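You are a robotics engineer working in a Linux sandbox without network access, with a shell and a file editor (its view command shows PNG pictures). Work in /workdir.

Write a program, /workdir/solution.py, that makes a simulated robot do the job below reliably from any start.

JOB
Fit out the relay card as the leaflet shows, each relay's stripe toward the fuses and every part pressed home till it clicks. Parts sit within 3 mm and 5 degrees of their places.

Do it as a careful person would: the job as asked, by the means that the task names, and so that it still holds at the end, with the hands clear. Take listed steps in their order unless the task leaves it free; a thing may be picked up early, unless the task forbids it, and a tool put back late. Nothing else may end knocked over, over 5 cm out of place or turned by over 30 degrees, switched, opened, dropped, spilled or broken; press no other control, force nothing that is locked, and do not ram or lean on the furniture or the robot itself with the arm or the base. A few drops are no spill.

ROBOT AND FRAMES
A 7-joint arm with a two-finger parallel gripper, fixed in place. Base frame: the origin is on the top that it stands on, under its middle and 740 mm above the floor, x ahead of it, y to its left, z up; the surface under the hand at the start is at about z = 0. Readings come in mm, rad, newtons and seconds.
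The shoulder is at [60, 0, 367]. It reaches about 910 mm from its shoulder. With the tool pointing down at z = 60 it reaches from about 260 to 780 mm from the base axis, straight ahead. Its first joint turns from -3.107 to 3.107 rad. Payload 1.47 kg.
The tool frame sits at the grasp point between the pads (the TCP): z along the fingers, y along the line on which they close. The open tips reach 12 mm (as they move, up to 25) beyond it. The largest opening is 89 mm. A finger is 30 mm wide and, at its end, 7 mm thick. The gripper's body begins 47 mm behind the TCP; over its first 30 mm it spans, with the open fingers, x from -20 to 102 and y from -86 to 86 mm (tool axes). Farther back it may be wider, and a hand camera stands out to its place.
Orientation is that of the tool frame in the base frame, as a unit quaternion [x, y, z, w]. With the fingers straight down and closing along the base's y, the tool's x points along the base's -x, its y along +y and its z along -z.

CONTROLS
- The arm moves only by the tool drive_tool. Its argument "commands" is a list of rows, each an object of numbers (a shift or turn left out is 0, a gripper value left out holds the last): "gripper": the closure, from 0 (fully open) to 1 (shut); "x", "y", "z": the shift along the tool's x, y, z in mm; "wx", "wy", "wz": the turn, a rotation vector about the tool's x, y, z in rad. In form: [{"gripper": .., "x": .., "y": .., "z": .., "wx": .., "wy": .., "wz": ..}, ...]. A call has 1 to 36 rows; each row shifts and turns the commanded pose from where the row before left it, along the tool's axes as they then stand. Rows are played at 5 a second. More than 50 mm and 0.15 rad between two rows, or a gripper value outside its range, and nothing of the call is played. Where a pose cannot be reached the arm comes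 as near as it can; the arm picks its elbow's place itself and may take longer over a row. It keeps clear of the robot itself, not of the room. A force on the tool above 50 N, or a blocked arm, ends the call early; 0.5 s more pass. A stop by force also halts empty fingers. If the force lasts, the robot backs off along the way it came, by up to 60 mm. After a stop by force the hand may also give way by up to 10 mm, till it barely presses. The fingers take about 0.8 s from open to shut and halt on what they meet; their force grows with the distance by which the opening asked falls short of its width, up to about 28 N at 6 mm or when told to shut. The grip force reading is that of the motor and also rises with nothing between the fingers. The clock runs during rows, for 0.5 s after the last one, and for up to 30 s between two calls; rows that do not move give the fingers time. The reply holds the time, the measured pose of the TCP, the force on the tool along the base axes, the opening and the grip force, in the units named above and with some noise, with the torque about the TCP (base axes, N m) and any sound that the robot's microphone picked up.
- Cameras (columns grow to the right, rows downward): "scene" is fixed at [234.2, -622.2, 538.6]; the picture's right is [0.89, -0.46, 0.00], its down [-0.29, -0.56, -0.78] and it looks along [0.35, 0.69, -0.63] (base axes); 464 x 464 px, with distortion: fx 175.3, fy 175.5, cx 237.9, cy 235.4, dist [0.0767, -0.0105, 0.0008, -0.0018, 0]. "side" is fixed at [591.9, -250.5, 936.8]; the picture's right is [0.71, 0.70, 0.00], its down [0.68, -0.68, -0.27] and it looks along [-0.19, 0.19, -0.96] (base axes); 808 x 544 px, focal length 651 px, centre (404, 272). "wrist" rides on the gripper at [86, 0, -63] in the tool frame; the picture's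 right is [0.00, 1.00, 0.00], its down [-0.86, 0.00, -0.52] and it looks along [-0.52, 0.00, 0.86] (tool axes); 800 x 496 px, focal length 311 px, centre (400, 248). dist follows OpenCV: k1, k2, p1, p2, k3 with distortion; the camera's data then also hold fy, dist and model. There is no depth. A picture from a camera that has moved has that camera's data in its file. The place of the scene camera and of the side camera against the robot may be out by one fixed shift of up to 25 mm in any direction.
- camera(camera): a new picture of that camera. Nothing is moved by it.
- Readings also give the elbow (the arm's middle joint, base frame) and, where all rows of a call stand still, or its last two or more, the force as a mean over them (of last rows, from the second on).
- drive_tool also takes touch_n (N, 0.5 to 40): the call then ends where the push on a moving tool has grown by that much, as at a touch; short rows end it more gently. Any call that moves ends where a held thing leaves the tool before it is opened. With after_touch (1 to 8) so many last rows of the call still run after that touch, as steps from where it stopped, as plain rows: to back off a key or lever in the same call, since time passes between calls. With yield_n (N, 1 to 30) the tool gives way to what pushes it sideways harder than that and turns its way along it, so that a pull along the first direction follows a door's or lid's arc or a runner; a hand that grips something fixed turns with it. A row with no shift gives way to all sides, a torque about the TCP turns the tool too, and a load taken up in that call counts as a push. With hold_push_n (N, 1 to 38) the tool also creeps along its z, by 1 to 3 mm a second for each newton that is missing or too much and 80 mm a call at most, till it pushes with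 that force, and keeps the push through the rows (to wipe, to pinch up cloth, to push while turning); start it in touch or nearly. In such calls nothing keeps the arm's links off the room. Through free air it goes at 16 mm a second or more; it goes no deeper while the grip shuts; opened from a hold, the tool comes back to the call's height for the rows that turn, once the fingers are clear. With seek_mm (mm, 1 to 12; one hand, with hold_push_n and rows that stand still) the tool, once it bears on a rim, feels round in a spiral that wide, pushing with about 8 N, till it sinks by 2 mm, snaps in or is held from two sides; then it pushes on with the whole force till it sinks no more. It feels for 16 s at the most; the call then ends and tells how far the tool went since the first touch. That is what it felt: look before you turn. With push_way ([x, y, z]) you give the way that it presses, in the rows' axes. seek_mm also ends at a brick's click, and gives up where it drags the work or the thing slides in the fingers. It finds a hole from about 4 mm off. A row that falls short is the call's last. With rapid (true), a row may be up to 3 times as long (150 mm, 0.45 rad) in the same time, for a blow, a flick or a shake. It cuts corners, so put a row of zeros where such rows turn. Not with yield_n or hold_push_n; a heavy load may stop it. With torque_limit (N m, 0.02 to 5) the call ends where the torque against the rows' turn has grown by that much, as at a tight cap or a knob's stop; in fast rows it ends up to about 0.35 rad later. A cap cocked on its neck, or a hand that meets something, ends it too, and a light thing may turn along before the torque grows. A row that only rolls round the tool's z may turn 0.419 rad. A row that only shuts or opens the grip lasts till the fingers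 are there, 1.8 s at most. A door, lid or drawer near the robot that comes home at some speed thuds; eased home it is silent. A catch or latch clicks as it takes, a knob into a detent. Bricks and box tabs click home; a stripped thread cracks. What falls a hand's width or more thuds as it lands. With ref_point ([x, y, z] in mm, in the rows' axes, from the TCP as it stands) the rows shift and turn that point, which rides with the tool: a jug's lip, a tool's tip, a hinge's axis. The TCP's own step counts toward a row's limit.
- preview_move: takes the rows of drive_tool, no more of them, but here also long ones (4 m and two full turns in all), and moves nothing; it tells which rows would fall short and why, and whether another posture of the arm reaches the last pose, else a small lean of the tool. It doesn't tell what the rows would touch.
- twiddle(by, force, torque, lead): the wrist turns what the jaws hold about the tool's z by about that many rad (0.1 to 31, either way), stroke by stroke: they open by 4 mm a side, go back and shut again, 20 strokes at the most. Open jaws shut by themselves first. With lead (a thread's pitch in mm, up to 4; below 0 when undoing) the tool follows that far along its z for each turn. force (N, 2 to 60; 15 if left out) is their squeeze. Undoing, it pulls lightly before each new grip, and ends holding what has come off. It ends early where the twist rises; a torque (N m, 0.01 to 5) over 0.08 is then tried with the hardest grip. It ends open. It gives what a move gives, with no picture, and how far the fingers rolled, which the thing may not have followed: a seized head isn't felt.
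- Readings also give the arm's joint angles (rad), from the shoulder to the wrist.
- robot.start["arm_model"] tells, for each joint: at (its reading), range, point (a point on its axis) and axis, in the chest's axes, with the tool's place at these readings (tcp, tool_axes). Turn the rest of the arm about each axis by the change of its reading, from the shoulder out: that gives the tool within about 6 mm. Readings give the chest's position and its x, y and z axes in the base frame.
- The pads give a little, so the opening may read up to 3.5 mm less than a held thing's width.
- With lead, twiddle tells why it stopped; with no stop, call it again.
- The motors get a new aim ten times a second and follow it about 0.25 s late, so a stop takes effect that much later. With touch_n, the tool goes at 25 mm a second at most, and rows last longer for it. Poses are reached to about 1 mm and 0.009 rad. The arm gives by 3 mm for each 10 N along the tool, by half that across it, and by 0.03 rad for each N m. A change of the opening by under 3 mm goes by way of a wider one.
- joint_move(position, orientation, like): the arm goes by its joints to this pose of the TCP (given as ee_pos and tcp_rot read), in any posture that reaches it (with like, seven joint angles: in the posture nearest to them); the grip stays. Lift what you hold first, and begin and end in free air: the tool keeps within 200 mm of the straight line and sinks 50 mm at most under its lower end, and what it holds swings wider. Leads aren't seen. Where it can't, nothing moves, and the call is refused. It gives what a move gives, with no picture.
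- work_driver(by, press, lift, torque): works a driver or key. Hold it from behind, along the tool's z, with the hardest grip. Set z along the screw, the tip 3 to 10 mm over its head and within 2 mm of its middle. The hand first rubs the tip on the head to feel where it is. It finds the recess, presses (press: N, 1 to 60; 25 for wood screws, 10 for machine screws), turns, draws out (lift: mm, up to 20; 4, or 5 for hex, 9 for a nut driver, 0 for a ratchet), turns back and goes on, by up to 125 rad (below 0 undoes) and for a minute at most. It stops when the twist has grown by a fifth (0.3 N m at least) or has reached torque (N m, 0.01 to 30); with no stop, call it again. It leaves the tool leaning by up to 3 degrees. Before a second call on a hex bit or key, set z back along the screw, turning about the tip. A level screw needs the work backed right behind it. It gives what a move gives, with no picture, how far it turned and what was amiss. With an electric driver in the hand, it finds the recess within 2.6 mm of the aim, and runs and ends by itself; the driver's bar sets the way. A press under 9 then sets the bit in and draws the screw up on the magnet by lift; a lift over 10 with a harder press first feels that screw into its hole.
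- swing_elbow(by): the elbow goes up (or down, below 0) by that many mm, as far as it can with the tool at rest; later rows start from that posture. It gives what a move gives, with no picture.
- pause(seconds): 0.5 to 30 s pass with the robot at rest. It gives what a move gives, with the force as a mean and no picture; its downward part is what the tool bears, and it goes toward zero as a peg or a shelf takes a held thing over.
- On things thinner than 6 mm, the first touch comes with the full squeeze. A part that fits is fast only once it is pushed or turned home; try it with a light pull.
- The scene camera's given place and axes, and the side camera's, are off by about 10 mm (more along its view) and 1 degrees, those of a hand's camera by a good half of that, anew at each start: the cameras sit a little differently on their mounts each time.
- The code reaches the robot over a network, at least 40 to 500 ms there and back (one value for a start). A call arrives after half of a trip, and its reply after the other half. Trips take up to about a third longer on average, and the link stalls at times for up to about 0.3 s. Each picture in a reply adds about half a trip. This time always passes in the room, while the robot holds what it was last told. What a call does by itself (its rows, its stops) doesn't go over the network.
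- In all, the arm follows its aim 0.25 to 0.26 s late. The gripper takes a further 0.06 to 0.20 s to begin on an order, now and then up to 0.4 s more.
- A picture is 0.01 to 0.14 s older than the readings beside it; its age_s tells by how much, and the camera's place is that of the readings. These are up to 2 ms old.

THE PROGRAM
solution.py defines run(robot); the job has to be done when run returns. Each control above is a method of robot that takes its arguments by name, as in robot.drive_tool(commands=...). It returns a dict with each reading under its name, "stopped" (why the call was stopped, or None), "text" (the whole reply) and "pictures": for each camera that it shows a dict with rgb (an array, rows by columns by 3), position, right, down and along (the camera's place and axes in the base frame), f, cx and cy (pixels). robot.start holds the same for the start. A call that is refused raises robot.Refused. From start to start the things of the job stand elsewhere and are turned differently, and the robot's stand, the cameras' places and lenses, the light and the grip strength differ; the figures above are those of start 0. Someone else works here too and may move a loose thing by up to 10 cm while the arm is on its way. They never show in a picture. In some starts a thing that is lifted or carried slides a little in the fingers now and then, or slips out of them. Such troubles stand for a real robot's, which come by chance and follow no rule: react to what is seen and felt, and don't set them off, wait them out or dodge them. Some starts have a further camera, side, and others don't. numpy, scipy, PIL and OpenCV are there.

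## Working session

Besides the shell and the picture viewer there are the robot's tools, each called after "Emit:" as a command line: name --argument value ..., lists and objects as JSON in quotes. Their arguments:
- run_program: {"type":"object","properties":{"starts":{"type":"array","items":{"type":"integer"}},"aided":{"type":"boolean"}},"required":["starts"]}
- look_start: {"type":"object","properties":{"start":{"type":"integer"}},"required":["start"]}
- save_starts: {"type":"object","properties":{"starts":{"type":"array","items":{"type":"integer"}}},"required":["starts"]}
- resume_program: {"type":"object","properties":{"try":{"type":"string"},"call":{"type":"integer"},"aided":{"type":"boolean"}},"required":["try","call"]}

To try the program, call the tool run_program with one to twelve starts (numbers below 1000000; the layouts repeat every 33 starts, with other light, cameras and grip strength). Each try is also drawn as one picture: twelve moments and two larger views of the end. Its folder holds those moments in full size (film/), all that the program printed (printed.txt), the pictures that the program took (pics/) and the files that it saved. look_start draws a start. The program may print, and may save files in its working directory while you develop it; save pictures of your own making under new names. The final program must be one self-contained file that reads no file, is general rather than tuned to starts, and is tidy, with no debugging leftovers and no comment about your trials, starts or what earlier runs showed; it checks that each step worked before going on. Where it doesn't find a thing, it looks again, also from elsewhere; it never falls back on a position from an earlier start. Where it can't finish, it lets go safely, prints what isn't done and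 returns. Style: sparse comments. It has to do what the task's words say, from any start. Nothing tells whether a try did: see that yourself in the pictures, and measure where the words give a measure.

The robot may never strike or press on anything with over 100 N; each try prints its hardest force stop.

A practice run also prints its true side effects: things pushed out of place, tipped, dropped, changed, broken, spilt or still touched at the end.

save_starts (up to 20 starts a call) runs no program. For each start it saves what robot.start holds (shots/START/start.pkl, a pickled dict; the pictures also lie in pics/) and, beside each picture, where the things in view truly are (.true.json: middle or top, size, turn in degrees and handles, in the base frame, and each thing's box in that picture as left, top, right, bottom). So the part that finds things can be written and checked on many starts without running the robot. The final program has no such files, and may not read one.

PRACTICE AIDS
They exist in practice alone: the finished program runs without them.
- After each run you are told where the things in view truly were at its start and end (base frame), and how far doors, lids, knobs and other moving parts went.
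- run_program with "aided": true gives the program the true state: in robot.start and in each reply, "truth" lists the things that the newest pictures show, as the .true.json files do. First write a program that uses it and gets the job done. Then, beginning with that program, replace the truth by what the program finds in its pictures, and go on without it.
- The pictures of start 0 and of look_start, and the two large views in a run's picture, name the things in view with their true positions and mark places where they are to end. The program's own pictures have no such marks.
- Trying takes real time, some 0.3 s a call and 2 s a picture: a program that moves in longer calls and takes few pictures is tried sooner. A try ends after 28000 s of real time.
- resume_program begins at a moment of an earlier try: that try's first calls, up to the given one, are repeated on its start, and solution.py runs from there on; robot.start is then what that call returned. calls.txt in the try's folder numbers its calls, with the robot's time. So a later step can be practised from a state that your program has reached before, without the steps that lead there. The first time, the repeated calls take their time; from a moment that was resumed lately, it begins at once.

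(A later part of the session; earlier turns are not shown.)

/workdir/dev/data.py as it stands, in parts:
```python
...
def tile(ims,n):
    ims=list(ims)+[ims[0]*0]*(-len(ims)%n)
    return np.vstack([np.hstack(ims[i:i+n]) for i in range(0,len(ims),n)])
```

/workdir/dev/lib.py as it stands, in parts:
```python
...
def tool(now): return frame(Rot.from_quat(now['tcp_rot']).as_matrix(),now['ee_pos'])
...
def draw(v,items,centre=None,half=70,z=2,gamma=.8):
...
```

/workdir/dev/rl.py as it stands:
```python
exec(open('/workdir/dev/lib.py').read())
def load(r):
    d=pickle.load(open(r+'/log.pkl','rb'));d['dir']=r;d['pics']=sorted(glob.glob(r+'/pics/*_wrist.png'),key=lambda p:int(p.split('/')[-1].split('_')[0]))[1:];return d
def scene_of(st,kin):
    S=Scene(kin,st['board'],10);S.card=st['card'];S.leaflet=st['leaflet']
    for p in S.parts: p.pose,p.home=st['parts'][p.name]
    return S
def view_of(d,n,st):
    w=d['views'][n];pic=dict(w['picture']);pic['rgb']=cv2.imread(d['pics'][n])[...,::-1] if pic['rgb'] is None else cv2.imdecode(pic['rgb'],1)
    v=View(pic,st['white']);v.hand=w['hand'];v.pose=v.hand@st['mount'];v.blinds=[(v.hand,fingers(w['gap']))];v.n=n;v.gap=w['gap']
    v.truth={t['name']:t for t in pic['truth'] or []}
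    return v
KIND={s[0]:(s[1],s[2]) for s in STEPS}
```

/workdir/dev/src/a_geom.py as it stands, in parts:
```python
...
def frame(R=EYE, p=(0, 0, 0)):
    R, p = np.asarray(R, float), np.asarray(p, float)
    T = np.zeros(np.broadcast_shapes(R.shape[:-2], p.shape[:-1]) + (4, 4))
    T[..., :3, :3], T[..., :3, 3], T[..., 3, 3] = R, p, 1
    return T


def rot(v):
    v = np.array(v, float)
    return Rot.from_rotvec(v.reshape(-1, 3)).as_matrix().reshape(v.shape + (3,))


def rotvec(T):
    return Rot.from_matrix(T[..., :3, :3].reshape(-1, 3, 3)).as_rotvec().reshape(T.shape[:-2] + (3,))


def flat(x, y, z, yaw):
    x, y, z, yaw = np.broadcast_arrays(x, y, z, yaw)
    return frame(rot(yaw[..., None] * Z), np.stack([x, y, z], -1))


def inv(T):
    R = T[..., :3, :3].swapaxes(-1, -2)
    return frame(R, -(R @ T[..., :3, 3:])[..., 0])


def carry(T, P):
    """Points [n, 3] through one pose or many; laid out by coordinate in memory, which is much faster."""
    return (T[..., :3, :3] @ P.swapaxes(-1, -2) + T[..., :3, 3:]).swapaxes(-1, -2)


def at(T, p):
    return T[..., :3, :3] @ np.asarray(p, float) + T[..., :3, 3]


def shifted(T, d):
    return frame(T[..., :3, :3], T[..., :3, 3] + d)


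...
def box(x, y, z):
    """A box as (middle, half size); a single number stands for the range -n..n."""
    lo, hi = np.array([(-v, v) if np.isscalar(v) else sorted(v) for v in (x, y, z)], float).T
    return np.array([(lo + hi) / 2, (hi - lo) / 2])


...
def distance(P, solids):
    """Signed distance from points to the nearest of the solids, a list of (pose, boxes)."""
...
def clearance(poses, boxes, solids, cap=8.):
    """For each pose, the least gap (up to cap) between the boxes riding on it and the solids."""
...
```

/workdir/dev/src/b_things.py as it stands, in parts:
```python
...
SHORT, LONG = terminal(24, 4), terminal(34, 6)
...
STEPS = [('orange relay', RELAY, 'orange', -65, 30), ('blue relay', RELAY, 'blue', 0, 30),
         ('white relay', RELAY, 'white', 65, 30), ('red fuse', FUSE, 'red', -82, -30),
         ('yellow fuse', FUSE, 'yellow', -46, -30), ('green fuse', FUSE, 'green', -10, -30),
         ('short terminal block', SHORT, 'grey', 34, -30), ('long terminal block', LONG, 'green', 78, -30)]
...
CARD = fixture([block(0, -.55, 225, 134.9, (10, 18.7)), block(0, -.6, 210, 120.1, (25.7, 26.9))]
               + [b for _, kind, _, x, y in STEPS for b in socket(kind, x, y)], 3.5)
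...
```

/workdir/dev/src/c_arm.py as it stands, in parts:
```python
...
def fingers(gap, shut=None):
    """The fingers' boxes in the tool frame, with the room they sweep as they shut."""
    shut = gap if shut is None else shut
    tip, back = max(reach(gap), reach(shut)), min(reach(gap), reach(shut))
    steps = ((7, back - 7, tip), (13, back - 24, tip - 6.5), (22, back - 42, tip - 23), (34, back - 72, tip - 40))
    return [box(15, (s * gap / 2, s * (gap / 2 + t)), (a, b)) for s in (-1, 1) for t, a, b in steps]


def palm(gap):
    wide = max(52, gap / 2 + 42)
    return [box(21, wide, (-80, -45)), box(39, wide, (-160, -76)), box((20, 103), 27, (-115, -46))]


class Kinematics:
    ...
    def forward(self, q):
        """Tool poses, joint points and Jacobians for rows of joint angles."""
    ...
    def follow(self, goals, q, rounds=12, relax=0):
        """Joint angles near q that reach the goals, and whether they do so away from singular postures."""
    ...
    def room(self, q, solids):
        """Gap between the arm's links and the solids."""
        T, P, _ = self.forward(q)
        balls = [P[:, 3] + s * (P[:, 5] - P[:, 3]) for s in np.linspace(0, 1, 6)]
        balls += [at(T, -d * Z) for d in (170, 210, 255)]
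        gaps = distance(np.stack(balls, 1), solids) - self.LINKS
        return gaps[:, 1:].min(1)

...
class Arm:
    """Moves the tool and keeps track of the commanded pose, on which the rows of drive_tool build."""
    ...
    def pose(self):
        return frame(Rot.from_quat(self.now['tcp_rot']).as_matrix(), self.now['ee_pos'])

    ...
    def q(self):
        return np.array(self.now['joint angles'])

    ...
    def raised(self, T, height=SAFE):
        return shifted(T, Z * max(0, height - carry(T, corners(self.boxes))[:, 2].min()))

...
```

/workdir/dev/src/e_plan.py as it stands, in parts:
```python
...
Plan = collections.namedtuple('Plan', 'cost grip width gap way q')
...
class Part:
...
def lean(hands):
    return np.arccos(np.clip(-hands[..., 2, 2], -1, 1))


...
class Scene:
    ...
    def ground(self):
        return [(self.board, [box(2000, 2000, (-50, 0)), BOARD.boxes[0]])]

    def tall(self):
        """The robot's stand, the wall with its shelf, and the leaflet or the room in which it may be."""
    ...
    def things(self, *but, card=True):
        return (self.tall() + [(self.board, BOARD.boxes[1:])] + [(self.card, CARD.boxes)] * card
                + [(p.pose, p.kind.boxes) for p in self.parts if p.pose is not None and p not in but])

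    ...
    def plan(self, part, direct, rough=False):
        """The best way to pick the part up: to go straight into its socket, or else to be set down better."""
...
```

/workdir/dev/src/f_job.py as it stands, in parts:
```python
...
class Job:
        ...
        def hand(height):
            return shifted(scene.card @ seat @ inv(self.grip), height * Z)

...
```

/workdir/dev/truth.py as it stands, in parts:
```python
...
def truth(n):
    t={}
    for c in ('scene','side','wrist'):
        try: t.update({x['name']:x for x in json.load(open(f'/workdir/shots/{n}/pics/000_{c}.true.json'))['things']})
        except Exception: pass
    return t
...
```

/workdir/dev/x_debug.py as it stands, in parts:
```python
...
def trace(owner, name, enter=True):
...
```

```bash
cd /workdir/runs; cat > /workdir/dev/tr.sh <<'E'
# tr.sh run pattern before after
grep -v 'agreement\|snap V\|  rate\|=locate\|follow_card\|REFUSED' /workdir/runs/$1/trace.txt | grep -B$3 -A$4 "$2" | cut -c1-170
E
for a in "016_start99 missed 12 6" "016_start102 pick.Trouble 11 2" "016_start118 pick.Trouble..some 10 1"; do echo "== $a"; sh ../dev/tr.sh $a; done
```

```text
== 016_start99 missed 12 6
   search  red [567.9  -6.3  13.5] [V33 V34 V35] .. -> [T[568.2  -6.5  13.7] r[ 112.4   28.  -110.3] 1.69 0.78] 2s
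  plan  red fuse True -> None 2s
  plan  red fuse False -> Plan c1.2 w29 g43 tilt90 at[ 0.   0.  22.6] way[-0.  0.  1.] 2s
  pick  red fuse Plan c1.2 w29 g43 tilt90 at[ 0.   0.  22.6] way[-0.  0.  1.]
   #170 drive n4  [567.7  -6.8  85.6] F [0.7 0.7 0.5] g 43.1 0.0  
   confirm  red fuse -> True 2s
   #172 drive n6 4 [567.4  -5.5  62. ] F [-0.4  0.   0.5] g 43.1 0.1  
   #173 drive n7 4 [567.3  -6.9  41.3] F [0.3 0.3 0.5] g 43.1 0.0  
   #174 drive n4 4 [567.5  -6.9  37.7] F [ 0.  -0.4  0.1] g 43.1 0.1  
   #175 drive n5  [567.3  -6.9  37.4] F [-0.3 -1.2  0. ] g 0.0 22.4  
   #176 drive n5  [567.8  -6.4  37.4] F [ 0.1  0.  -0.5] g 43.7 0.0  
   #177 drive n2  [567.8  -5.6  86.2] F [ 0.  -0.4  0.3] g 43.7 0.1  
   !! pick Trouble('the grip missed it')
  !! attempt Trouble('the grip missed it')
 attempt  red fuse
  locate  red fuse
   search  red [568.2  -6.5  13.7] [V37 V38 V39] .. -> [T[568.7   1.6  11.3] r[ 33.6  61.6 108.2] -1.88 0.00] 7s
   hunt  [V37 V38 V39] 0.60
    search  red [603.7 -95.1  16.2] [V38 V39 V37] .. 4 -> [T[600.7 -91.5  13.9] r[ 116.2   22.7 -115.1] 1.52 0.63] 3s
    search  red [566.9 -80.9  52.2] [V38 V39] .. 4 -> [T[579.5 -83.3  43.1] r[ -25.5 -130.8   85.4] -0.37 0.00] 2s
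== 016_start102 pick.Trouble 11 2
 attempt  yellow fuse
  locate  yellow fuse
   search  yellow [ 196.7 -236.1   48.3] [V56 V57 V58] .. -> [T[ 199.7 -253.5   42.7] r[10.7  0.9 97.7] 0.67 0.50] 2s
  plan  yellow fuse True -> Plan c3.2 w9 g23 tilt8 at[ 4.   0.  29.8] way[ 0.  -0.1  1. ] 4s
  pick  yellow fuse Plan c3.2 w9 g23 tilt8 at[ 4.   0.  29.8] way[ 0.  -0.1  1. ]
   confirm  yellow fuse -> True 2s
   #314 drive n6 4 [ 204.6 -259.8   98.2] F [-0.4 -0.3 -0.3] g 22.1 0.0  
   #315 drive n7 4 [ 204.2 -257.2   76.6] F [ 1.8 -0.6  2. ] g 22.1 0.1  
   #316 drive n4 4 [ 203.5 -257.5   72.8] F [-0.3  0.5  3.6] g 22.1 0.1  
   #317 drive n5  [ 203.1 -256.7   71.9] F [-0.4 -0.2 -0.5] g 0.1 22.8  
   #318 drive n5  [ 203.2 -257.1   72.5] F [-0.5  0.6  1.7] g 23.0 0.0  
   !! pick Trouble('the grip missed it')
  !! attempt Trouble('the grip missed it')
 attempt  yellow fuse
  locate  yellow fuse
   search  yellow [ 199.7 -253.5   42.7] [V60 V61 V62] .. -> [T[ 197.8 -252.6   36.1] r[-89.2  88.5  53.5] 1.44 0.93] 2s
  plan  yellow fuse True -> None 1s
  plan  yellow fuse False -> Plan c6.4 w29 g43 tilt120 at[12.   0.  23.3] way[-0. -0.  1.] 4s
  pick  yellow fuse Plan c6.4 w29 g43 tilt120 at[12.   0.  23.3] way[-0. -0.  1.]
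   confirm  yellow fuse -> True 2s
   #337 drive n6 4 [ 197.4 -241.6   86.1] F [-0.2 -0.5 -0.5] g 43.0 0.0  
   #338 drive n7 4 [ 197.9 -242.2   64.1] F [ 0.  -0.1  0.1] g 43.0 0.2  
   #339 drive n4 4 [ 196.9 -241.5   59.5] F [ 0.4  0.5 -0.5] g 43.0 0.0  
   #340 drive n5  [ 196.  -241.3   59.3] F [-2.3 -0.1  0.8] g 36.0 27.7  
   #341 drive n5  [ 197.2 -240.9   59.2] F [ 0.4 -0.8 -0.5] g 42.9 0.1  
   !! pick Trouble('the grip missed it')
  !! attempt Trouble('the grip missed it')
 survey 
--
  locate  yellow fuse
   search  yellow [ 197.8 -252.6   36.1] [V70 V71 V72] .. -> [T[ 197.7 -252.3   37. ] r[-90.7  91.   51.5] 1.47 0.88] 2s
  plan  yellow fuse True -> None 1s
  plan  yellow fuse False -> Plan c7.7 w29 g43 tilt127 at[-8.   0.  26.1] way[-0.  0.  1.] 4s
  pick  yellow fuse Plan c7.7 w29 g43 tilt127 at[-8.   0.  26.1] way[-0.  0.  1.]
   confirm  yellow fuse -> True 2s
   #383 drive n6 4 [ 197.1 -247.9   90. ] F [-1.1  0.9 -0.1] g 43.7 0.0  
   #384 drive n7 4 [ 196.9 -247.5   68.2] F [ 0.3 -0.2  0.3] g 43.7 0.1  
   #385 drive n4 4 [ 197.7 -247.6   63.9] F [-0.8  0.1 -0.2] g 43.7 0.1  
   #386 drive n5  [ 196.4 -247.9   65.5] F [-3.8 -0.2  5.3] g 28.6 27.9  
   #387 drive n10 12 [ 197.1 -247.3  109.3] F [ 0.1 -0.6  0.5] g 0.0 15.3 @10: the held thing left the tool 
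   !! pick Trouble('it has slipped out of the fingers')
  !! attempt Trouble('it has slipped out of the fingers')
 attempt  yellow fuse
--
 attempt  long terminal block
  locate  long terminal block
   search  green [ 231.1 -414.    26.1] [V102 V103 V104] .. -> [T[ 231.2 -414.3   26.1] r[-0.2 -0.6 92.6] 1.05 0.39] 2s
  plan  long terminal block True -> Plan c1.1 w15 g29 tilt0 at[ 0.   0.  28.5] way[ 0. -0.  1.] 6s
  pick  long terminal block Plan c1.1 w15 g29 tilt0 at[ 0.   0.  28.5] way[ 0. -0.  1.]
   confirm  long terminal block -> True 2s
   #560 drive n6 4 [ 230.2 -414.4   80.9] F [0.  0.  0.3] g 28.9 0.1  
   #561 drive n7 4 [ 230.5 -414.5   58.4] F [ 0.1 -0.6 -0.2] g 28.9 0.0  
   #562 drive n3 4 [ 230.6 -414.    55.2] F [ 0.4 -0.1  0.1] g 28.9 0.1  
   #563 drive n5  [ 231.4 -414.5   55.2] F [ 0.3 -0.3  0.5] g 15.1 27.7  
   #564 drive n10 12 [ 231.5 -414.8   98.6] F [-0.4  0.   0.6] g 0.0 22.3 @10: the held thing left the tool 
   !! pick Trouble('it has slipped out of the fingers')
  !! attempt Trouble('it has slipped out of the fingers')
 attempt  long terminal block
== 016_start118 pick.Trouble..some 10 1
 =attempt -> True 98s
 attempt  blue relay
  locate  blue relay
   search  blue [263.  466.1  19.8] [V19 V20 V21] .. -> [T[262.9 466.5  20. ] r[-42.   51.   81.1] 1.15 0.89] 2s
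  plan  blue relay True -> Plan c5.4 w28 g42 tilt45 at[ 0.   0.  30.3] way[ 0.1 -0.   1. ] 2s
  pick  blue relay Plan c5.4 w28 g42 tilt45 at[ 0.   0.  30.3] way[ 0.1 -0.   1. ]
   confirm  blue relay -> True 2s
   #88 drive n6 4 [267.9 474.2  75.2] F [-0.3 -1.  -0.1] g 42.0 0.0  
   #89 drive n7 4 [267.1 474.5  56.4] F [-0.1 -0.2  0. ] g 42.0 0.0 @7: touch 
   #90 drive n1  [268.8 473.9  86.6] F [-1.4  0.5 -0.1] g 42.0 0.2  
   !! pick Trouble('something is in the way')
  !! attempt Trouble('something is in the way')
 attempt  blue relay
  locate  blue relay
   search  blue [262.9 466.5  20. ] [V23 V24 V25] .. -> [T[262.2 467.4  19.3] r[-46.4  52.9  79.6] 1.06 0.85] 1s
  plan  blue relay True -> Plan c8.5 w28 g42 tilt45 at[-12.   0.  31.] way[ 0.1 -0.   1. ] 1s
  plan  blue relay False -> Plan c7.4 w28 g42 tilt37 at[-20.    0.   29.6] way[ 0.1 -0.   1. ] 2s
  pick  blue relay Plan c7.4 w28 g42 tilt37 at[-20.    0.   29.6] way[ 0.1 -0.   1. ]
   confirm  blue relay -> True 2s
   #109 drive n6 4 [265.9 462.9  81. ] F [0.7 0.  0.1] g 41.6 0.1  
   #110 drive n7 4 [265.1 462.3  69.9] F [0.1 0.7 0. ] g 41.6 0.1 @5: touch 
   !! pick Trouble('something is in the way')
  !! attempt Trouble('something is in the way')
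--
 attempt  yellow fuse
  locate  yellow fuse
   search  yellow [555.5 301.4  13.6] [V62 V63 V64] .. -> [T[555.5 301.3  13.4] r[-96.9  45.8  96.5] 1.74 0.81] 2s
  plan  yellow fuse True -> Plan c6.6 w29 g43 tilt30 at[-12.   0.  24.] way[-0. -0.  1.] 1s
  pick  yellow fuse Plan c6.6 w29 g43 tilt30 at[-12.   0.  24.] way[-0. -0.  1.]
   #318 drive n4  [546.2 312.2  86.3] F [ 0.4 -0.5 -0.1] g 43.0 0.1  
   confirm  yellow fuse -> True 2s
   #320 drive n6 4 [545.4 313.4  62.3] F [-0.1 -0.1 -0.3] g 43.0 0.0  
   #321 drive n7 4 [546.7 311.9  41.7] F [0.2 0.4 0.6] g 43.0 0.0 @7: touch 
   #322 drive n1  [546.5 312.8  73. ] F [0.9 0.  0.6] g 43.0 0.0  
   !! pick Trouble('something is in the way')
  !! attempt Trouble('something is in the way')
```

```bash
cd /workdir/dev; cat > /tmp/a.py <<'E'
exec(open('/workdir/dev/rl.py').read())
for r in ('118','121'):
    d=load('/workdir/runs/016_start'+r);st=d['end'];kin=Kinematics(d['start']);S=scene_of(st,kin)
    prev=None
    for n,w in enumerate(d['views']):
        for x in w['picture']['truth'] or []:
            if 'leaflet' in x['name'] and (x['centre'],x['yaw'])!=prev: prev=(x['centre'],x['yaw']);print('view',n,'call',w['call'],prev)
    leaf=S.tall()[-1:]
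    for l in d['log']:
        if l['f'] in('drive_tool','joint_move'):
            o=l['out'];T=tool(o);g=o['finger_gap'];q=np.array([o['joint angles']])
            c=[clearance(T[None],[b],leaf,60.)[0] for b in palm(g)]+[clearance(T[None],fingers(g),leaf,60.)[0]]
            if min(c)<14 or kin.room(q,leaf)[0]<12 or (r=='118' and l['n'] in(89,110,321)): print(r,l['n'],l['f'][:5],np.round(c,0),kin.room(q,leaf).round(0),'lean %.0f'%np.degrees(lean(T)),(inv(st['leaflet'])@T)[:3,3].round(0),'leafN in tool',(T[:3,:3].T@st['leaflet'][:3,1]).round(2),(o['stopped'] or '')[:18])
E
python3 /tmp/a.py
```

```text
view 0 call 3 ([384.0, 577.0, 133.0], 0.0)
view 23 call 95 ([384.0, 578.0, 133.0], 0.0)
view 27 call 116 ([384.0, 579.0, 133.0], 0.0)
118 89 drive [25. 16. 60. 12.] [31.] lean 15 [-114.  -36.   44.] leafN in tool [-0.96 -0.03  0.28] stopped in row 7: 
118 110 drive [33. 17. 60. 34.] [15.] lean 26 [-116.  -53.   49.] leafN in tool [-1.   -0.02  0.08] stopped in row 5: 
118 130 drive [60. 60. 24.  8.] [133.] lean 29 [-119.  -38.   21.] leafN in tool [0.5  0.01 0.87] 
118 131 drive [60. 60. 22.  6.] [131.] lean 29 [-118.  -36.   17.] leafN in tool [0.5  0.01 0.87] 
118 132 drive [60. 60. 22.  5.] [131.] lean 29 [-118.  -36.   17.] leafN in tool [0.5  0.01 0.87] 
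118 321 drive [60. 46. 60. 60.] [31.] lean 60 [ 169. -163.  -48.] leafN in tool [-0.78 -0.55 -0.31] stopped in row 7: 
view 0 call 3 ([380.0, 525.0, 133.0], 0.0)
view 16 call 66 ([380.0, 527.0, 133.0], 0.0)
121 58 drive [23. 15. 60.  8.] [31.] lean 15 [ 45. -32.  43.] leafN in tool [-0.95  0.    0.3 ] 
121 59 drive [22. 15. 60.  7.] [31.] lean 14 [ 45. -31.  40.] leafN in tool [-0.95  0.    0.31] 
121 60 drive [21. 14. 60.  6.] [30.] lean 15 [ 44. -30.  40.] leafN in tool [-0.95  0.01  0.3 ] 
```

```bash
cd /workdir/dev; cat > /tmp/a.py <<'E'
exec(open('/workdir/dev/rl.py').read())
for r in sorted(glob.glob('/workdir/runs/016*')):
    d=load(r);kin=Kinematics(d['start']);st=None
    for l in d['log']:
        if l.get('state'): st=l['state']
        if l['f']=='pick': name=l['args'][1][1]
        if l['f']=='drive_tool' and st and l['out']['ee_pos'][2]<75 and 'touch_n' in l['args'] and st['leaflet'] is not None:
            o=l['out'];T=tool(o);S=scene_of(st,kin)
            P=carry(T,np.array([[-58.5,y,-78] for y in range(-50,51,10)]))
            g=distance(P,S.ground());t=distance(P,S.things()[:1]+S.things()[3:])
            if min(g.min(),t.min())<5 or (r[-3:]=='118' and l['n']==321): print(r[-3:],l['n'],name,'lean %.0f'%np.degrees(lean(T)),'z',o['ee_pos'][2],'ground',g[[0,5,10]].round(1),'things',t.round(0),'touch' if o['stopped'] else '',o['contact_force'])
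E
python3 /tmp/a.py
```

```text
100 364 green fuse lean 61 z 39.6 ground [17.9 17.9 17.8] things [10.  5.  5. 11. 18. 25. 33. 42. 47. 53. 60.]  [-0.1, -1.2, -0.2]
100 365 green fuse lean 61 z 34.5 ground [12.6 12.6 12.5] things [10.  3.  3. 10. 17. 24. 33. 42. 46. 53. 60.]  [0.3, 0.0, -0.2]
102 271 yellow fuse lean 61 z 40.1 ground [18.2 20.5 26.5] things [ 4. 10. 19. 29. 38. 48. 58. 68. 65. 59. 53.]  [-0.5, -0.6, 0.0]
102 272 yellow fuse lean 61 z 35.7 ground [13.8 16.7 22.1] things [-0.  8. 18. 28. 38. 48. 58. 68. 65. 59. 53.]  [-0.4, -0.2, 0.3]
103 619 short terminal block lean 66 z 34.3 ground [11.9  4.7 -2.5] things [118. 115. 113. 110. 102.  94.  85.  75.  66.  57.  48.]  [-0.7, -0.2, 0.5]
103 620 short terminal block lean 66 z 30.7 ground [ 8.1  0.9 -2.7] things [119. 116. 114. 109. 102.  94.  84.  75.  66.  57.  48.]  [0.0, -0.3, -0.8]
103 645 short terminal block lean 62 z 35.9 ground [23.  13.6  4.3] things [118. 115. 113. 105.  98.  89.  79.  70.  61.  52.  44.]  [0.7, 0.0, 1.6]
103 646 short terminal block lean 62 z 30.0 ground [17.1  7.7 -1.6] things [118. 115. 113. 108. 100.  91.  82.  73.  64.  55.  47.]  [-0.9, 0.5, -0.5]
103 714 short terminal block lean 65 z 32.5 ground [1.7 3.6 5.5] things [118. 115. 113. 104.  95.  86.  77.  69.  61.  53.  47.]  [-0.5, -0.6, 0.5]
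103 715 short terminal block lean 65 z 26.1 ground [-4.4 -2.7 -0.8] things [119. 116. 112. 103.  94.  85.  76.  68.  60.  52.  46.]  [-0.5, 0.4, -0.5]
103 838 short terminal block lean 63 z 34.6 ground [18.4 10.2  1.9] things [117. 114. 112. 111. 106.  97.  88.  79.  71.  63.  56.]  [0.0, 0.1, -0.1]
103 839 short terminal block lean 63 z 30.8 ground [14.6  6.4 -1.9] things [117. 114. 112. 111. 106.  97.  88.  79.  71.  63.  56.]  [-0.4, 0.1, -0.1]
106 513 yellow fuse lean 68 z 37.5 ground [3.7 4.  4.2] things [ 66.  68.  71.  76.  81.  87.  94. 101. 102. 104. 107.]  [-0.5, -0.1, -0.4]
106 514 yellow fuse lean 68 z 33.4 ground [-0.7 -0.4  0.6] things [ 67.  69.  72.  77.  82.  88.  95. 100. 101. 103. 106.]  [0.2, 0.2, -0.1]
115 89 orange relay lean 61 z 40.4 ground [18.  18.3 18.6] things [24. 21. 12.  7.  4.  4.  8. 16.  8.  5.  5.]  [0.0, 0.3, 0.6]
115 90 orange relay lean 61 z 37.1 ground [14.7 15.  15.3] things [24. 20. 12.  7.  2.  1.  9. 14.  5.  1.  1.]  [0.3, -0.4, 0.4]
115 294 yellow fuse lean 60 z 39.6 ground [18.6 18.6 18.5] things [25. 20. 13.  8.  5.  5.  9. 15.  7.  5.  5.]  [0.1, 0.5, -0.4]
115 295 yellow fuse lean 60 z 35.3 ground [14.3 14.3 14.2] things [23. 18. 10.  5.  0.  0.  8. 14.  5.  0.  0.]  [0.3, 0.2, 0.2]
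115 330 green fuse lean 46 z 42.7 ground [46.4 46.2 45.9] things [ 3.  6.  9. 14. 22. 21. 21. 24. 27. 30. 33.]  [0.1, 0.3, 0.2]
115 331 green fuse lean 46 z 38.5 ground [42.2 42.  41.7] things [ 4.  7. 10. 15. 23. 22. 22. 25. 27. 28. 30.]  [-0.7, 0.8, 0.2]
115 404 long terminal block lean 67 z 28.6 ground [4.6 4.8 5. ] things [112. 109. 107. 107. 107. 107. 107. 107. 107. 109. 111.]  [0.9, -0.1, -0.1]
115 405 long terminal block lean 67 z 25.6 ground [1.6 1.8 2. ] things [112. 110. 108. 107. 107. 107. 107. 107. 108. 110. 112.]  [-0.2, 0.4, -0.4]
118 251 red fuse lean 40 z 44.8 ground [58.3 58.3 58.3] things [ 0.  9. 19. 28. 30. 30. 30. 31. 33. 38. 44.]  [0.1, 0.0, -0.2]
118 252 red fuse lean 40 z 40.9 ground [54.1 54.2 54.2] things [-2.  8. 17. 26. 26. 26. 26. 27. 29. 34. 40.]  [0.2, -0.6, 0.5]
118 284 red fuse lean 67 z 33.9 ground [ 0.6  0.8 10.1] things [ 72.  77.  82.  89.  96. 101. 101. 101. 102. 104. 107.]  [0.4, 0.8, -0.1]
118 321 yellow fuse lean 60 z 41.7 ground [21.6 21.1 20.5] things [24. 28. 34. 27. 17.  8.  1. -2.  6. 13. 18.] touch [0.2, 0.4, 0.6]
121 198 red fuse lean 61 z 39.3 ground [17.5 17.  16.5] things [22. 19. 10.  5.  3.  3.  8. 15.  7.  3.  3.]  [0.1, 0.2, 0.2]
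121 199 red fuse lean 61 z 35.6 ground [13.8 13.3 12.8] things [23. 19. 10.  5.  0. -0.  8. 14.  6. -1. -1.]  [-0.7, -0.3, 0.2]
121 298 yellow fuse lean 60 z 38.9 ground [17.6 17.5 17.4] things [26. 21. 14.  9.  5.  3.  9. 14.  6.  3.  3.]  [-1.3, 0.7, 0.1]
121 299 yellow fuse lean 61 z 35.4 ground [14.1 13.9 13.7] things [25. 20. 12.  7.  2. -0.  8. 14.  5. -0. -0.]  [0.7, 0.0, 0.5]
121 364 green fuse lean 61 z 39.7 ground [18.2 18.  17.9] things [23. 19. 11.  7.  4.  4.  9. 15.  7.  4.  4.]  [0.3, -0.4, -0.2]
121 365 green fuse lean 61 z 34.4 ground [12.9 12.7 12.6] things [24. 20. 11.  6.  1. -1.  8. 15.  6. -1. -1.]  [0.1, 0.3, -0.3]
rt2 265 red fuse lean 61 z 34.4 ground [11.6 11.6 11.6] things [96. 87. 77. 67. 58. 48. 38. 29. 19. 10.  2.]  [0.3, -0.4, 0.4]
rt2 542 short terminal block lean 67 z 34.4 ground [1.9 2.1 9.6] things [ 39.  46.  55.  64.  73.  83.  92. 102. 108. 110. 113.]  [0.4, 0.1, 0.9]
```

```bash
cd /workdir/dev; cat > /tmp/a.py <<'E'
exec(open('/workdir/dev/rl.py').read())
d=load('/workdir/runs/016_start106');kin=Kinematics(d['start']);L=d['log']
k=0
for i,l in enumerate(L):
    if l['f']=='pick' and l['args'][1][1]=='green fuse':
        k+=1
        S=scene_of(l['state'],kin);part=S.parts[5];plan=Plan(*l['args'][2])
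        now=[x for x in L[i:] if x['f']=='drive_tool'][0]['out']
        class R: start=d['start']
        arm=Arm(R);arm.now=now;arm.aim=arm.pose
        goal=shifted(part.pose@inv(plan.grip),50*plan.way);top=arm.raised(goal);q=kin.follow(top[None],plan.q[None])[0][0]
        solids=S.solids()+[(frame(), [box(2000, 2000, (-50, 62))])]
        Q=np.linspace(arm.q,q,11)
        print(k,arm.q,q,plan.q);print('  hand',clearance(kin.forward(Q)[0],arm.boxes,solids,25.).round(0),'room',kin.room(Q,solids).round(0))
        if k==2: print(kin.forward(Q)[0][:,:3,3].round(0))
E
python3 /tmp/a.py; sh tr.sh 016_start104 'insert Trouble' 62 3 | cut -c1-120 | awk 'NR<22 || NR%3==0 || NR>58'
```

```text
1 [ 0.33  0.92  0.05  1.5  -0.47  0.25  2.52] [ 0.44  1.23 -0.04  0.92 -0.63  0.42  0.94] [ 0.44  1.6  -0.07  0.53 -0.56  0.43  0.91]
  hand [16. 17. 19. 18. 19. 20. 23. 25. 25. 25. 25.] room [152. 151. 151. 151. 150. 150. 150. 149. 149. 149. 149.]
2 [ 1.35  0.51  0.02  2.07 -0.3   0.83 -0.17] [-0.59  1.31  1.11  2.56 -0.92  0.3  -1.06] [-0.45  1.44  0.86  2.41 -1.03  0.19 -1.15]
  hand [  1. -42. -70. -75. -84. -91. -88. -76. -69. -21.  25.] room [ 89.  95.  56.  26.   8.   0.   4.  19.  45.  80. 103.]
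[[183. 433.  93.]
 [202. 392.  48.]
 [206. 353.  10.]
 [198. 321. -18.]
 [180. 301. -36.]
 [159. 295. -40.]
 [141. 303. -32.]
 [132. 323. -10.]
 [136. 349.  25.]
 [157. 375.  73.]
 [194. 393. 131.]]
3 [ 1.23  0.33 -0.02  2.38  0.22  0.51  1.88] [-0.58  1.29  1.11  2.56 -0.86  0.29 -1.11] [-0.44  1.43  0.86  2.41 -0.96  0.18 -1.2 ]
  hand [  9. -34. -65. -66. -81. -94. -80. -79. -65. -20.  25.] room [ 94.  85.  75.  45.  24.  14.  15.  27.  49.  81. 103.]
4 [1.2  0.38 0.02 2.27 0.09 0.63 1.55] [-0.58  1.28  1.11  2.56 -0.85  0.29 -1.11] [-0.43  1.41  0.87  2.42 -0.95  0.17 -1.2 ]
  hand [  8. -35. -65. -69. -84. -91. -76. -80. -66. -20.  25.] room [ 99.  91.  73.  44.  24.  14.  15.  28.  50.  82. 104.]
5 [ 1.27  0.35  0.08  2.37 -0.33  0.49 -2.14] [-0.58  1.29  1.11  2.56 -0.85  0.29 -1.11] [-0.43  1.42  0.87  2.41 -0.95  0.18 -1.21]
  hand [  6. -34. -63. -66. -75. -78. -72. -72. -51.  -9.  25.] room [ 89.  89.  77.  51.  33.  25.  27.  38.  58.  86. 104.]
6 [ 1.22  0.34 -0.02  2.35  0.3   0.55  2.11] [-0.6   1.33  1.11  2.56 -0.97  0.31 -1.03] [-0.46  1.46  0.87  2.4  -1.07  0.2  -1.12]
  hand [   8.  -37.  -67.  -71.  -91. -104.  -93.  -75.  -69.  -22.   25.] room [ 94.  86.  70.  39.  17.   7.   8.  21.  45.  79. 104.]
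7 [ 1.23  0.29  0.06  2.5  -0.19  0.28 -1.77] [-0.58  1.29  1.11  2.56 -0.86  0.29 -1.11] [-0.43  1.43  0.87  2.41 -0.95  0.18 -1.21]
  hand [ 10. -28. -59. -68. -70. -76. -71. -70. -48.  -7.  25.] room [ 86.  81.  74.  57.  39.  30.  31.  41.  60.  87. 104.]
8 [1.2  0.38 0.01 2.27 0.11 0.64 1.64] [-0.6   1.32  1.11  2.55 -0.9   0.31 -1.09] [-0.46  1.46  0.87  2.41 -0.99  0.2  -1.19]
  hand [   8.  -38.  -69.  -71.  -91. -100.  -83.  -74.  -69.  -22.   25.] room [ 99.  91.  69.  38.  17.   7.   8.  21.  45.  78. 104.]
9 [ 1.29  0.37  0.09  2.32 -0.42  0.58 -2.21] [-0.58  1.29  1.11  2.56 -0.86  0.29 -1.11] [-0.44  1.43  0.87  2.41 -0.95  0.18 -1.21]
  hand [  2. -38. -67. -65. -78. -76. -73. -69. -52.  -9.  25.] room [ 85.  93.  74.  48.  31.  23.  25.  37.  57.  85. 104.]
10 [ 1.16  0.36 -0.04  2.34  0.59  0.61  2.43] [-0.59  1.3   1.11  2.56 -0.89  0.29 -1.09] [-0.44  1.44  0.86  2.41 -0.98  0.18 -1.19]
  hand [   3.  -40.  -64.  -76.  -96. -108. -103.  -76.  -69.  -24.   25.] room [ 92.  85.  65.  35.  14.   4.   5.  18.  43.  77. 103.]
11 [ 1.22  0.37  0.02  2.31 -0.03  0.54  0.46] [ 0.45  0.77  0.17  2.24 -1.82 -0.85  0.18] [ 0.43  1.07  0.16  2.1  -1.73 -0.8  -0.03]
  hand [10.  4. -1. -4. -6. -6. -3.  2. 12. 25. 25.] room [98. 95. 92. 90. 88. 88. 88. 90. 92. 92. 79.]
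   confirm  long terminal block -> True 2s
   #440 drive n6 4 [638.4 411.5  77.8] F [0.9 1.  0.3] g 29.6 0.0  
   #441 drive n7 4 [637.6 414.9  53.2] F [-0.3 -0.3  0.1] g 29.6 0.0  
   #442 drive n3 4 [638.8 415.6  49.6] F [-1.  -0.3  0.2] g 29.6 0.0  
   #443 drive n5  [638.7 415.7  49.5] F [ 0.2 -0.1  0.9] g 14.9 27.9  
   #444 drive n10 12 [637.7 412.5  98.7] F [ 0.3 -0.4 -0.6] g 14.9 28.8  
  insert  long terminal block
   in_hand  green T[-0.3  0.  23.2] r[-127.3  127.3   -0. ] V84 [0. 0. 1.] -> T[-0.3 -0.  23. ] r[ 126.9 -127.1   -0.5] 
   in_hand  green T[-0.3 -0.  23. ] r[ 126.9 -127.1   -0.5] V85 [0. 0. 1.] -> T[-0.3 -0.1 22.9] r[ 126.7 -126.9   -0.9] 
   #451 drive n4 12 [507.  244.4  80.3] F [0.  0.  0.4] g 14.9 27.6  
   #452 drive n2 12 [508.7 244.9  80.5] F [-0.9  0.4 -0.3] g 14.9 27.9  
   #453 drive n11 9 [508.6 246.4  76.3] F [-0.5 -0.5  0.8] g 14.9 28.1 @9: touch 
   #454 drive n2  [508.2 245.6  80.6] F [ 0.5  0.1 -0.7] g 14.9 27.9  
   #455 drive n2 12 [508.3 245.6  79.2] F [ 0.5 -1.  -1.6] g 14.9 27.9  
   #456 drive n2 12 [508.2 245.5  79.2] F [-0.3 -0.2  0.8] g 14.9 27.5  
   #457 drive n11 9 [508.7 245.7  75.3] F [-2.4  0.1  0.9] g 14.9 27.7 @7: touch 
   #458 drive n2  [510.5 245.4  80.2] F [-0.1 -0.2 -0.7] g 14.9 27.5  
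   #459 drive n2 12 [509.1 247.1  80.2] F [ 0.4  0.1 -0.1] g 14.9 28.0  
   #460 drive n11 9 [508.5 246.3  76.3] F [-0.9 -1.8  1.4] g 14.9 27.4 @8: touch 
   #461 drive n2  [508.4 246.5  79.5] F [ 0.1  0.6 -0.3] g 14.9 28.5  
   #462 drive n2 12 [508.2 241.8  80.3] F [-0.2  0.4 -0.3] g 14.9 27.8  
   #465 drive n2  [508.  243.6  80.9] F [0.2 0.8 0.8] g 14.9 27.8  
   #468 drive n4 12 [506.  244.6  79.8] F [ 0.4  0.4 -0.5] g 14.9 28.1  
   #471 drive n2  [506.7 243.7  78.7] F [ 0.5  0.7 -0.2] g 14.9 27.9  
   #474 drive n2  [510.1 244.7  79.4] F [-0.8 -1.3 -0.4] g 14.9 28.5  
   #477 drive n2  [508.4 249.2  80.1] F [0.4 0.2 0.5] g 14.9 27.8  
   #480 drive n2  [509.4 241.2  79.4] F [-0.5  0.8 -0.3] g 14.9 27.7  
   #483 drive n4 12 [506.8 246.4  80.3] F [-0.1 -0.9  0.3] g 14.9 27.0  
   #486 drive n2 12 [509.6 242.8  80.7] F [-0.5 -0.1 -0.5] g 14.9 28.1  
   #489 drive n2 12 [508.9 246.1  79.7] F [0.8 0.  0.5] g 14.9 28.0  
   #492 drive n11 9 [510.1 246.6  76.6] F [-1.   0.5  1.1] g 14.9 28.1 @8: touch 
   #495 drive n11 9 [508.6 243.9  76.1] F [-1.1  2.2 -0.3] g 14.9 28.0 @8: touch 
   #499 drive n5 12 [508.  249.4  79.3] F [ 0.   0.1 -0.1] g 14.9 28.0  
   #501 drive n2  [508.9 249.3  80.1] F [-0.6  0.7  0.1] g 14.9 28.3  
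   #502 drive n4 12 [507.5 239.5  79.1] F [ 0.3 -0.6  0.2] g 14.9 27.5  
   #503 drive n11 9 [508.1 239.3  77.4] F [-1.2  0.5  1.5] g 14.9 27.7 @6: touch 
   #504 drive n2  [507.7 239.3  80.4] F [0.1 0.2 0.7] g 14.9 28.7  
   !! insert Trouble('it will not go in')
  !! attempt Trouble('it will not go in')
 #505 drive n5  [507.8 239.4  80.4] F [-0.8 -0.1 -0.2] g 14.9 27.7  
 set_down 
```

```bash
cd /workdir/dev; cat > /tmp/a.py <<'E'
exec(open('/workdir/dev/rl.py').read())
d=load('/workdir/runs/016_start104');ims=[]
for l in d['log']:
    if l['f']=='in_hand' and l['args'][3][1] in (85,86,87,88,94):
        n=l['args'][3][1];st=l['state'];v=view_of(d,n,st);T=v.hand@l['out'];seat=st['card']@flat(78,-30,46,0)
        print(n,v.truth['long terminal block'],v.truth['relay card']['centre'],v.truth['relay card']['yaw'],(inv(seat)@T)[:3,3],np.degrees(rotvec(inv(seat)@T@flat(0,0,0,np.pi))),np.degrees(rotvec(st['card'])),st['card'][:3,3])
        ims.append(draw(v,[(CARD,st['card']),(LONG.shape,T)],seat[:3,3]+[0,0,10],half=110,z=2))
cv2.imwrite('/tmp/a.png',tile(ims,3))
for l in d['log']:
    if l['f']=='drive_tool' and (l['n'] in range(450,458) or l['n'] in range(535,545)): o=l['out'];print(l['n'],o['ee_pos'],o['contact_force'],np.degrees(rotvec(tool(o)@inv(frame(rot(np.pi*Y))))),(o['stopped'] or '')[:17],o.get('heard'))
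E
python3 /tmp/a.py
```

```text
85 {'name': 'long terminal block', 'centre': [509.0, 244.0, 62.0], 'size': [15.0, 34.0, 26.0], 'yaw': -180.0, 'tilt': 0, 'foot_top_z': [49.0, 76.0]} [430.0, 275.0, 25.0] 0.0 [ 1.12 -1.54 20.9 ] [   0.14   -1.05 -179.99] [-0.    0.    0.19] [430.5  275.     0.22]
86 {'name': 'long terminal block', 'centre': [508.0, 247.0, 62.0], 'size': [15.0, 34.0, 26.0], 'yaw': -180.0, 'tilt': 1, 'foot_top_z': [49.0, 76.0]} [430.0, 275.0, 25.0] 0.0 [ 0.12  1.34 20.61] [  0.25   0.32 179.94] [-0.    0.    0.25] [430.48 275.1    0.22]
87 {'name': 'long terminal block', 'centre': [511.0, 246.0, 63.0], 'size': [15.0, 34.0, 26.0], 'yaw': -180.0, 'tilt': 1, 'foot_top_z': [49.0, 76.0]} [430.0, 275.0, 25.0] 0.0 [ 2.27  0.39 20.68] [   0.1    -0.12 -179.95] [-0.    0.    0.21] [430.51 275.11   0.22]
88 {'name': 'long terminal block', 'centre': [510.0, 245.0, 64.0], 'size': [15.0, 34.0, 26.0], 'yaw': 180.0, 'tilt': 1, 'foot_top_z': [50.0, 77.0]} [430.0, 275.0, 25.0] 0.0 [ 0.55  0.09 21.46] [  0.13   0.24 179.97] [-0.    0.    0.22] [430.58 274.94   0.22]
94 {'name': 'long terminal block', 'centre': [509.0, 247.0, 65.0], 'size': [15.0, 34.0, 26.0], 'yaw': -180.0, 'tilt': 1, 'foot_top_z': [52.0, 78.0]} [430.0, 275.0, 25.0] 0.0 [ 0.49  1.16 23.03] [  0.11   0.96 179.94] [-0.    0.    0.21] [430.41 275.2    0.22]
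451 [507.0, 244.4, 80.3] [0.0, 0.0, 0.4] [ 0.76 -0.64 90.  ]  None
452 [508.7, 244.9, 80.5] [-0.9, 0.4, -0.3] [ 0.76 -0.64 90.  ]  None
453 [508.6, 246.4, 76.3] [-0.5, -0.5, 0.8] [ 0.76 -0.64 90.  ] stopped in row 9: None
454 [508.2, 245.6, 80.6] [0.5, 0.1, -0.7] [ 0.76 -0.64 90.  ]  None
455 [508.3, 245.6, 79.2] [0.5, -1.0, -1.6] [ 0.76 -0.64 90.  ]  None
456 [508.2, 245.5, 79.2] [-0.3, -0.2, 0.8] [ 0.76 -0.64 90.  ]  None
457 [508.7, 245.7, 75.3] [-2.4, 0.1, 0.9] [ 1.02 -0.64 90.16] stopped in row 7: None
535 [240.3, 381.2, 50.4] [0.8, -0.8, 0.6] [  -0.28    0.42 -119.59]  None
536 [240.1, 380.4, 100.7] [-0.7, -0.8, 0.6] [  -0.28    0.42 -119.59]  None
537 [241.4, 380.6, 145.3] [0.7, 0.1, -0.4] [  -0.42    0.28 -119.59]  None
539 [508.1, 245.3, 145.8] [0.0, -0.3, -0.3] [-0.   -0.13 90.08]  None
541 [508.9, 245.7, 93.1] [-0.9, 1.2, -0.6] [ 0.25 -0.38 90.  ]  None
543 [508.7, 244.1, 81.3] [0.3, 0.1, 0.3] [ 0.38 -0.89 90.08]  None
544 [508.3, 244.6, 74.7] [0.9, 0.0, -0.7] [ 0.38 -1.02 90.16] stopped in row 10 None
```

View /tmp/a.png

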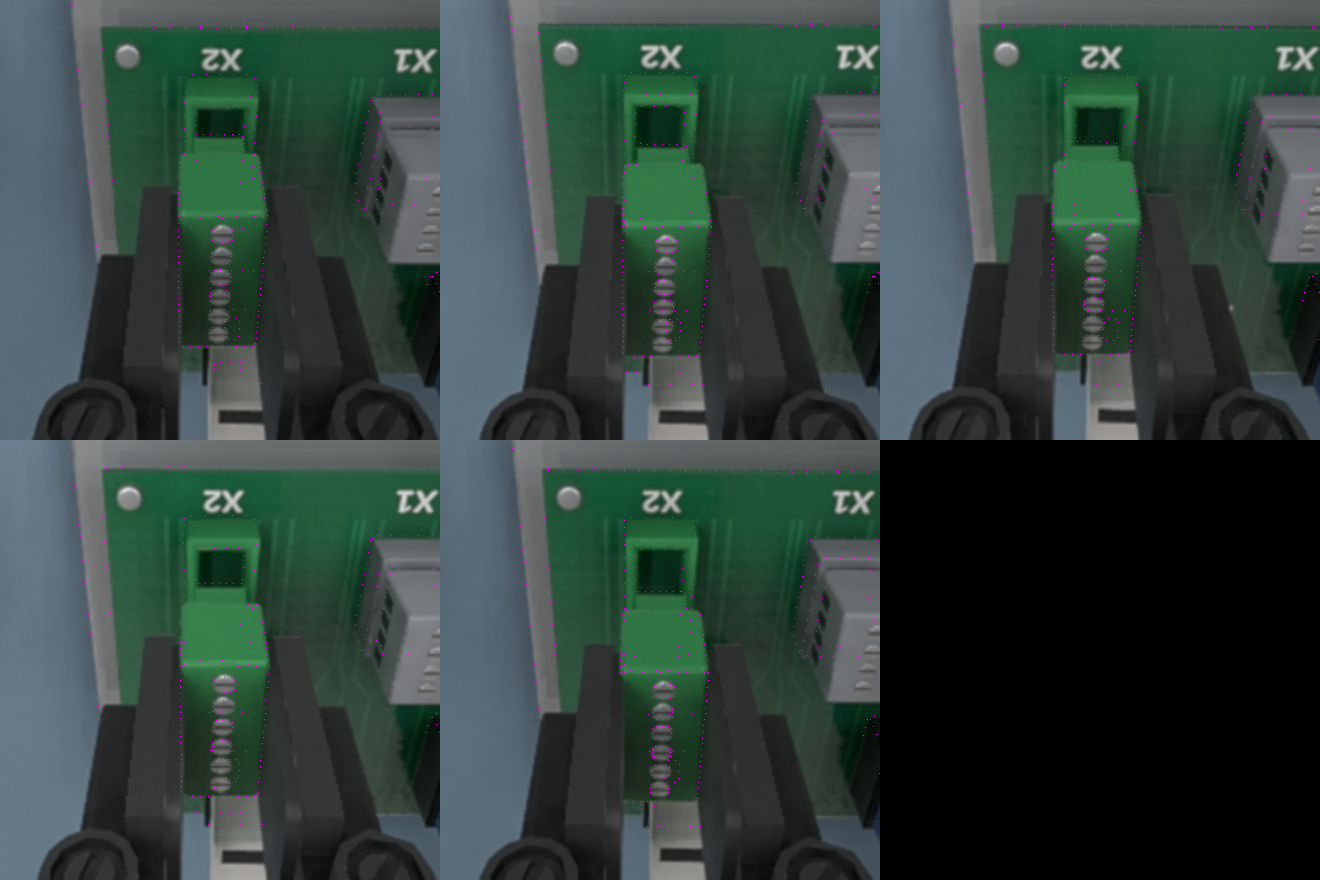

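```bash
cd /workdir/dev; cat > t_peck.py <<'E'
exec(open('/workdir/dev/rl.py').read())
rows=collections.defaultdict(list)
for r in sorted(glob.glob('/workdir/runs/%s*'%sys.argv[1])):
    d=load(r);L=d['log']
    for i,l in enumerate(L):
        if l.get('state'): st=l['state']
        if l['f']=='insert': name=l['args'][1][1];part=[Part(*s) for s in STEPS if s[0]==name][0];k=0
        if l['f']=='in_hand' and l.get('out') is not None: g=l['out']
        if l['f']=='drive_tool' and l['args'].get('touch_n')==9:
            o=l['out'];T=inv(st['card']@part.seat)@tool(o)@g;p=at(T,[0,0,-part.kind.half[2]-part.kind.legs]);h=T[2,3]
            nxt=[x for x in L[i+1:i+2]][0]
            ok=nxt['f']=='drive_home'
            rows[name.split()[1]].append((r[-3:],o['ee_pos'][2],k,p[0],p[1],h,ok,np.degrees(lean(g)),*o['contact_force']));k+=1
for key,R in rows.items():
    print(key,'pecks',len(R),'first ok',sum(x[6] for x in R if x[2]==0),'of',sum(x[2]==0 for x in R))
    print(' in  ',' '.join('(%.1f,%.1f|%.1f)'%x[3:6] for x in R if x[6]))
    print(' rim ',' '.join('%s(%.1f,%.1f|%.1f)'%(x[0],*x[3:6]) for x in R if not x[6]))
E
python3 t_peck.py 016; grep -n "seek_mm" -r . --include=*.py | head
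```

```text
relay pecks 31 first ok 31 of 31
 in   (-1.2,0.1|5.5) (-0.1,-0.2|5.4) (-0.0,0.6|5.6) (-0.3,-0.7|4.1) (0.1,0.1|5.3) (0.2,-0.3|5.3) (-0.2,-0.1|5.2) (0.7,-0.5|5.4) (0.5,-0.9|6.3) (1.0,-0.4|5.0) (-0.0,0.2|5.4) (0.3,-0.4|5.2) (0.7,0.2|5.2) (0.2,0.6|4.9) (0.1,0.0|6.4) (-0.1,0.2|4.9) (-0.5,0.5|5.4) (-0.4,0.0|5.0) (0.5,-0.2|5.2) (0.0,0.1|5.6) (-0.2,0.3|5.2) (0.4,0.1|5.0) (0.1,-0.1|6.4) (-0.1,0.1|5.4) (-0.2,0.1|5.1) (0.0,0.0|5.3) (0.1,-0.3|5.2) (0.4,0.2|5.0) (0.1,0.6|5.5) (0.3,0.4|5.4) (0.1,0.1|5.5)
 rim  
fuse pecks 37 first ok 27 of 31
 in   (-0.3,-0.0|4.4) (-0.3,0.3|5.4) (0.8,0.5|6.3) (-0.2,-0.0|5.0) (-3.2,-0.4|1.3) (0.1,0.0|4.8) (-0.4,0.4|4.5) (1.3,-0.0|4.4) (0.1,0.0|8.8) (-0.9,0.3|4.3) (-0.7,0.7|5.5) (0.5,0.1|5.4) (0.1,0.1|4.8) (0.3,0.4|5.1) (0.2,0.1|4.8) (-2.9,-0.7|1.3) (0.2,0.1|6.6) (-0.1,0.5|5.2) (-0.6,0.1|4.6) (-0.2,0.2|4.7) (0.0,0.7|4.8) (-0.3,0.5|5.4) (0.2,0.2|5.4) (0.1,0.4|4.9) (-0.1,-0.1|5.1) (0.3,0.2|4.8) (-0.5,0.4|5.3) (0.6,0.2|5.2) (0.3,0.2|5.1) (-0.0,0.1|6.7) (-0.0,0.5|5.6)
 rim  100(0.4,0.4|11.4) 102(-0.1,-0.4|13.2) 102(-0.1,0.3|12.9) 106(0.7,-0.4|12.3) 106(1.0,0.2|12.4) 118(1.3,0.1|11.5)
terminal pecks 49 first ok 13 of 20
 in   (-0.2,-0.7|5.6) (-0.0,0.2|4.3) (-1.0,-0.2|5.5) (0.2,0.3|5.1) (0.0,1.0|5.7) (0.0,0.7|5.4) (0.1,0.2|4.6) (0.3,0.4|4.8) (-0.2,0.7|4.6) (0.8,-0.0|5.8) (0.5,0.7|5.0) (-0.2,0.1|5.7) (-0.1,0.8|5.2) (-0.2,0.5|4.7) (0.5,0.8|4.9) (-0.2,0.4|5.0) (0.3,0.2|5.3) (0.0,0.4|5.2) (-0.6,0.7|4.7)
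 rim  100(-0.2,0.4|6.5) 100(-0.2,0.5|6.5) 100(-0.1,-0.6|6.0) 100(1.1,2.9|8.1) 100(0.8,0.5|7.6) 100(-0.7,0.1|7.2) 100(-0.4,-3.4|8.4) 100(0.2,3.6|8.3) 104(-0.3,-0.2|6.3) 104(-0.0,1.8|7.2) 104(-0.0,1.3|6.2) 104(-0.1,1.8|7.2) 104(0.0,-0.1|6.4) 104(-0.4,1.0|6.3) 104(2.2,0.9|8.3) 104(0.9,4.5|8.2) 104(0.8,-3.5|8.5) 104(-0.2,1.2|6.8) 104(1.2,-1.1|7.7) 104(1.4,1.8|7.5) 104(-0.0,-0.7|7.0) 104(0.4,4.9|8.2) 104(-0.6,-5.4|8.3) 115(-0.0,0.9|6.1) 118(-0.3,0.9|6.1) 121(0.6,1.2|6.0) t99(-0.1,0.8|5.8) t99(-0.1,0.9|6.1) t99(0.1,1.5|7.5) t99(-0.2,-0.1|6.3)
```

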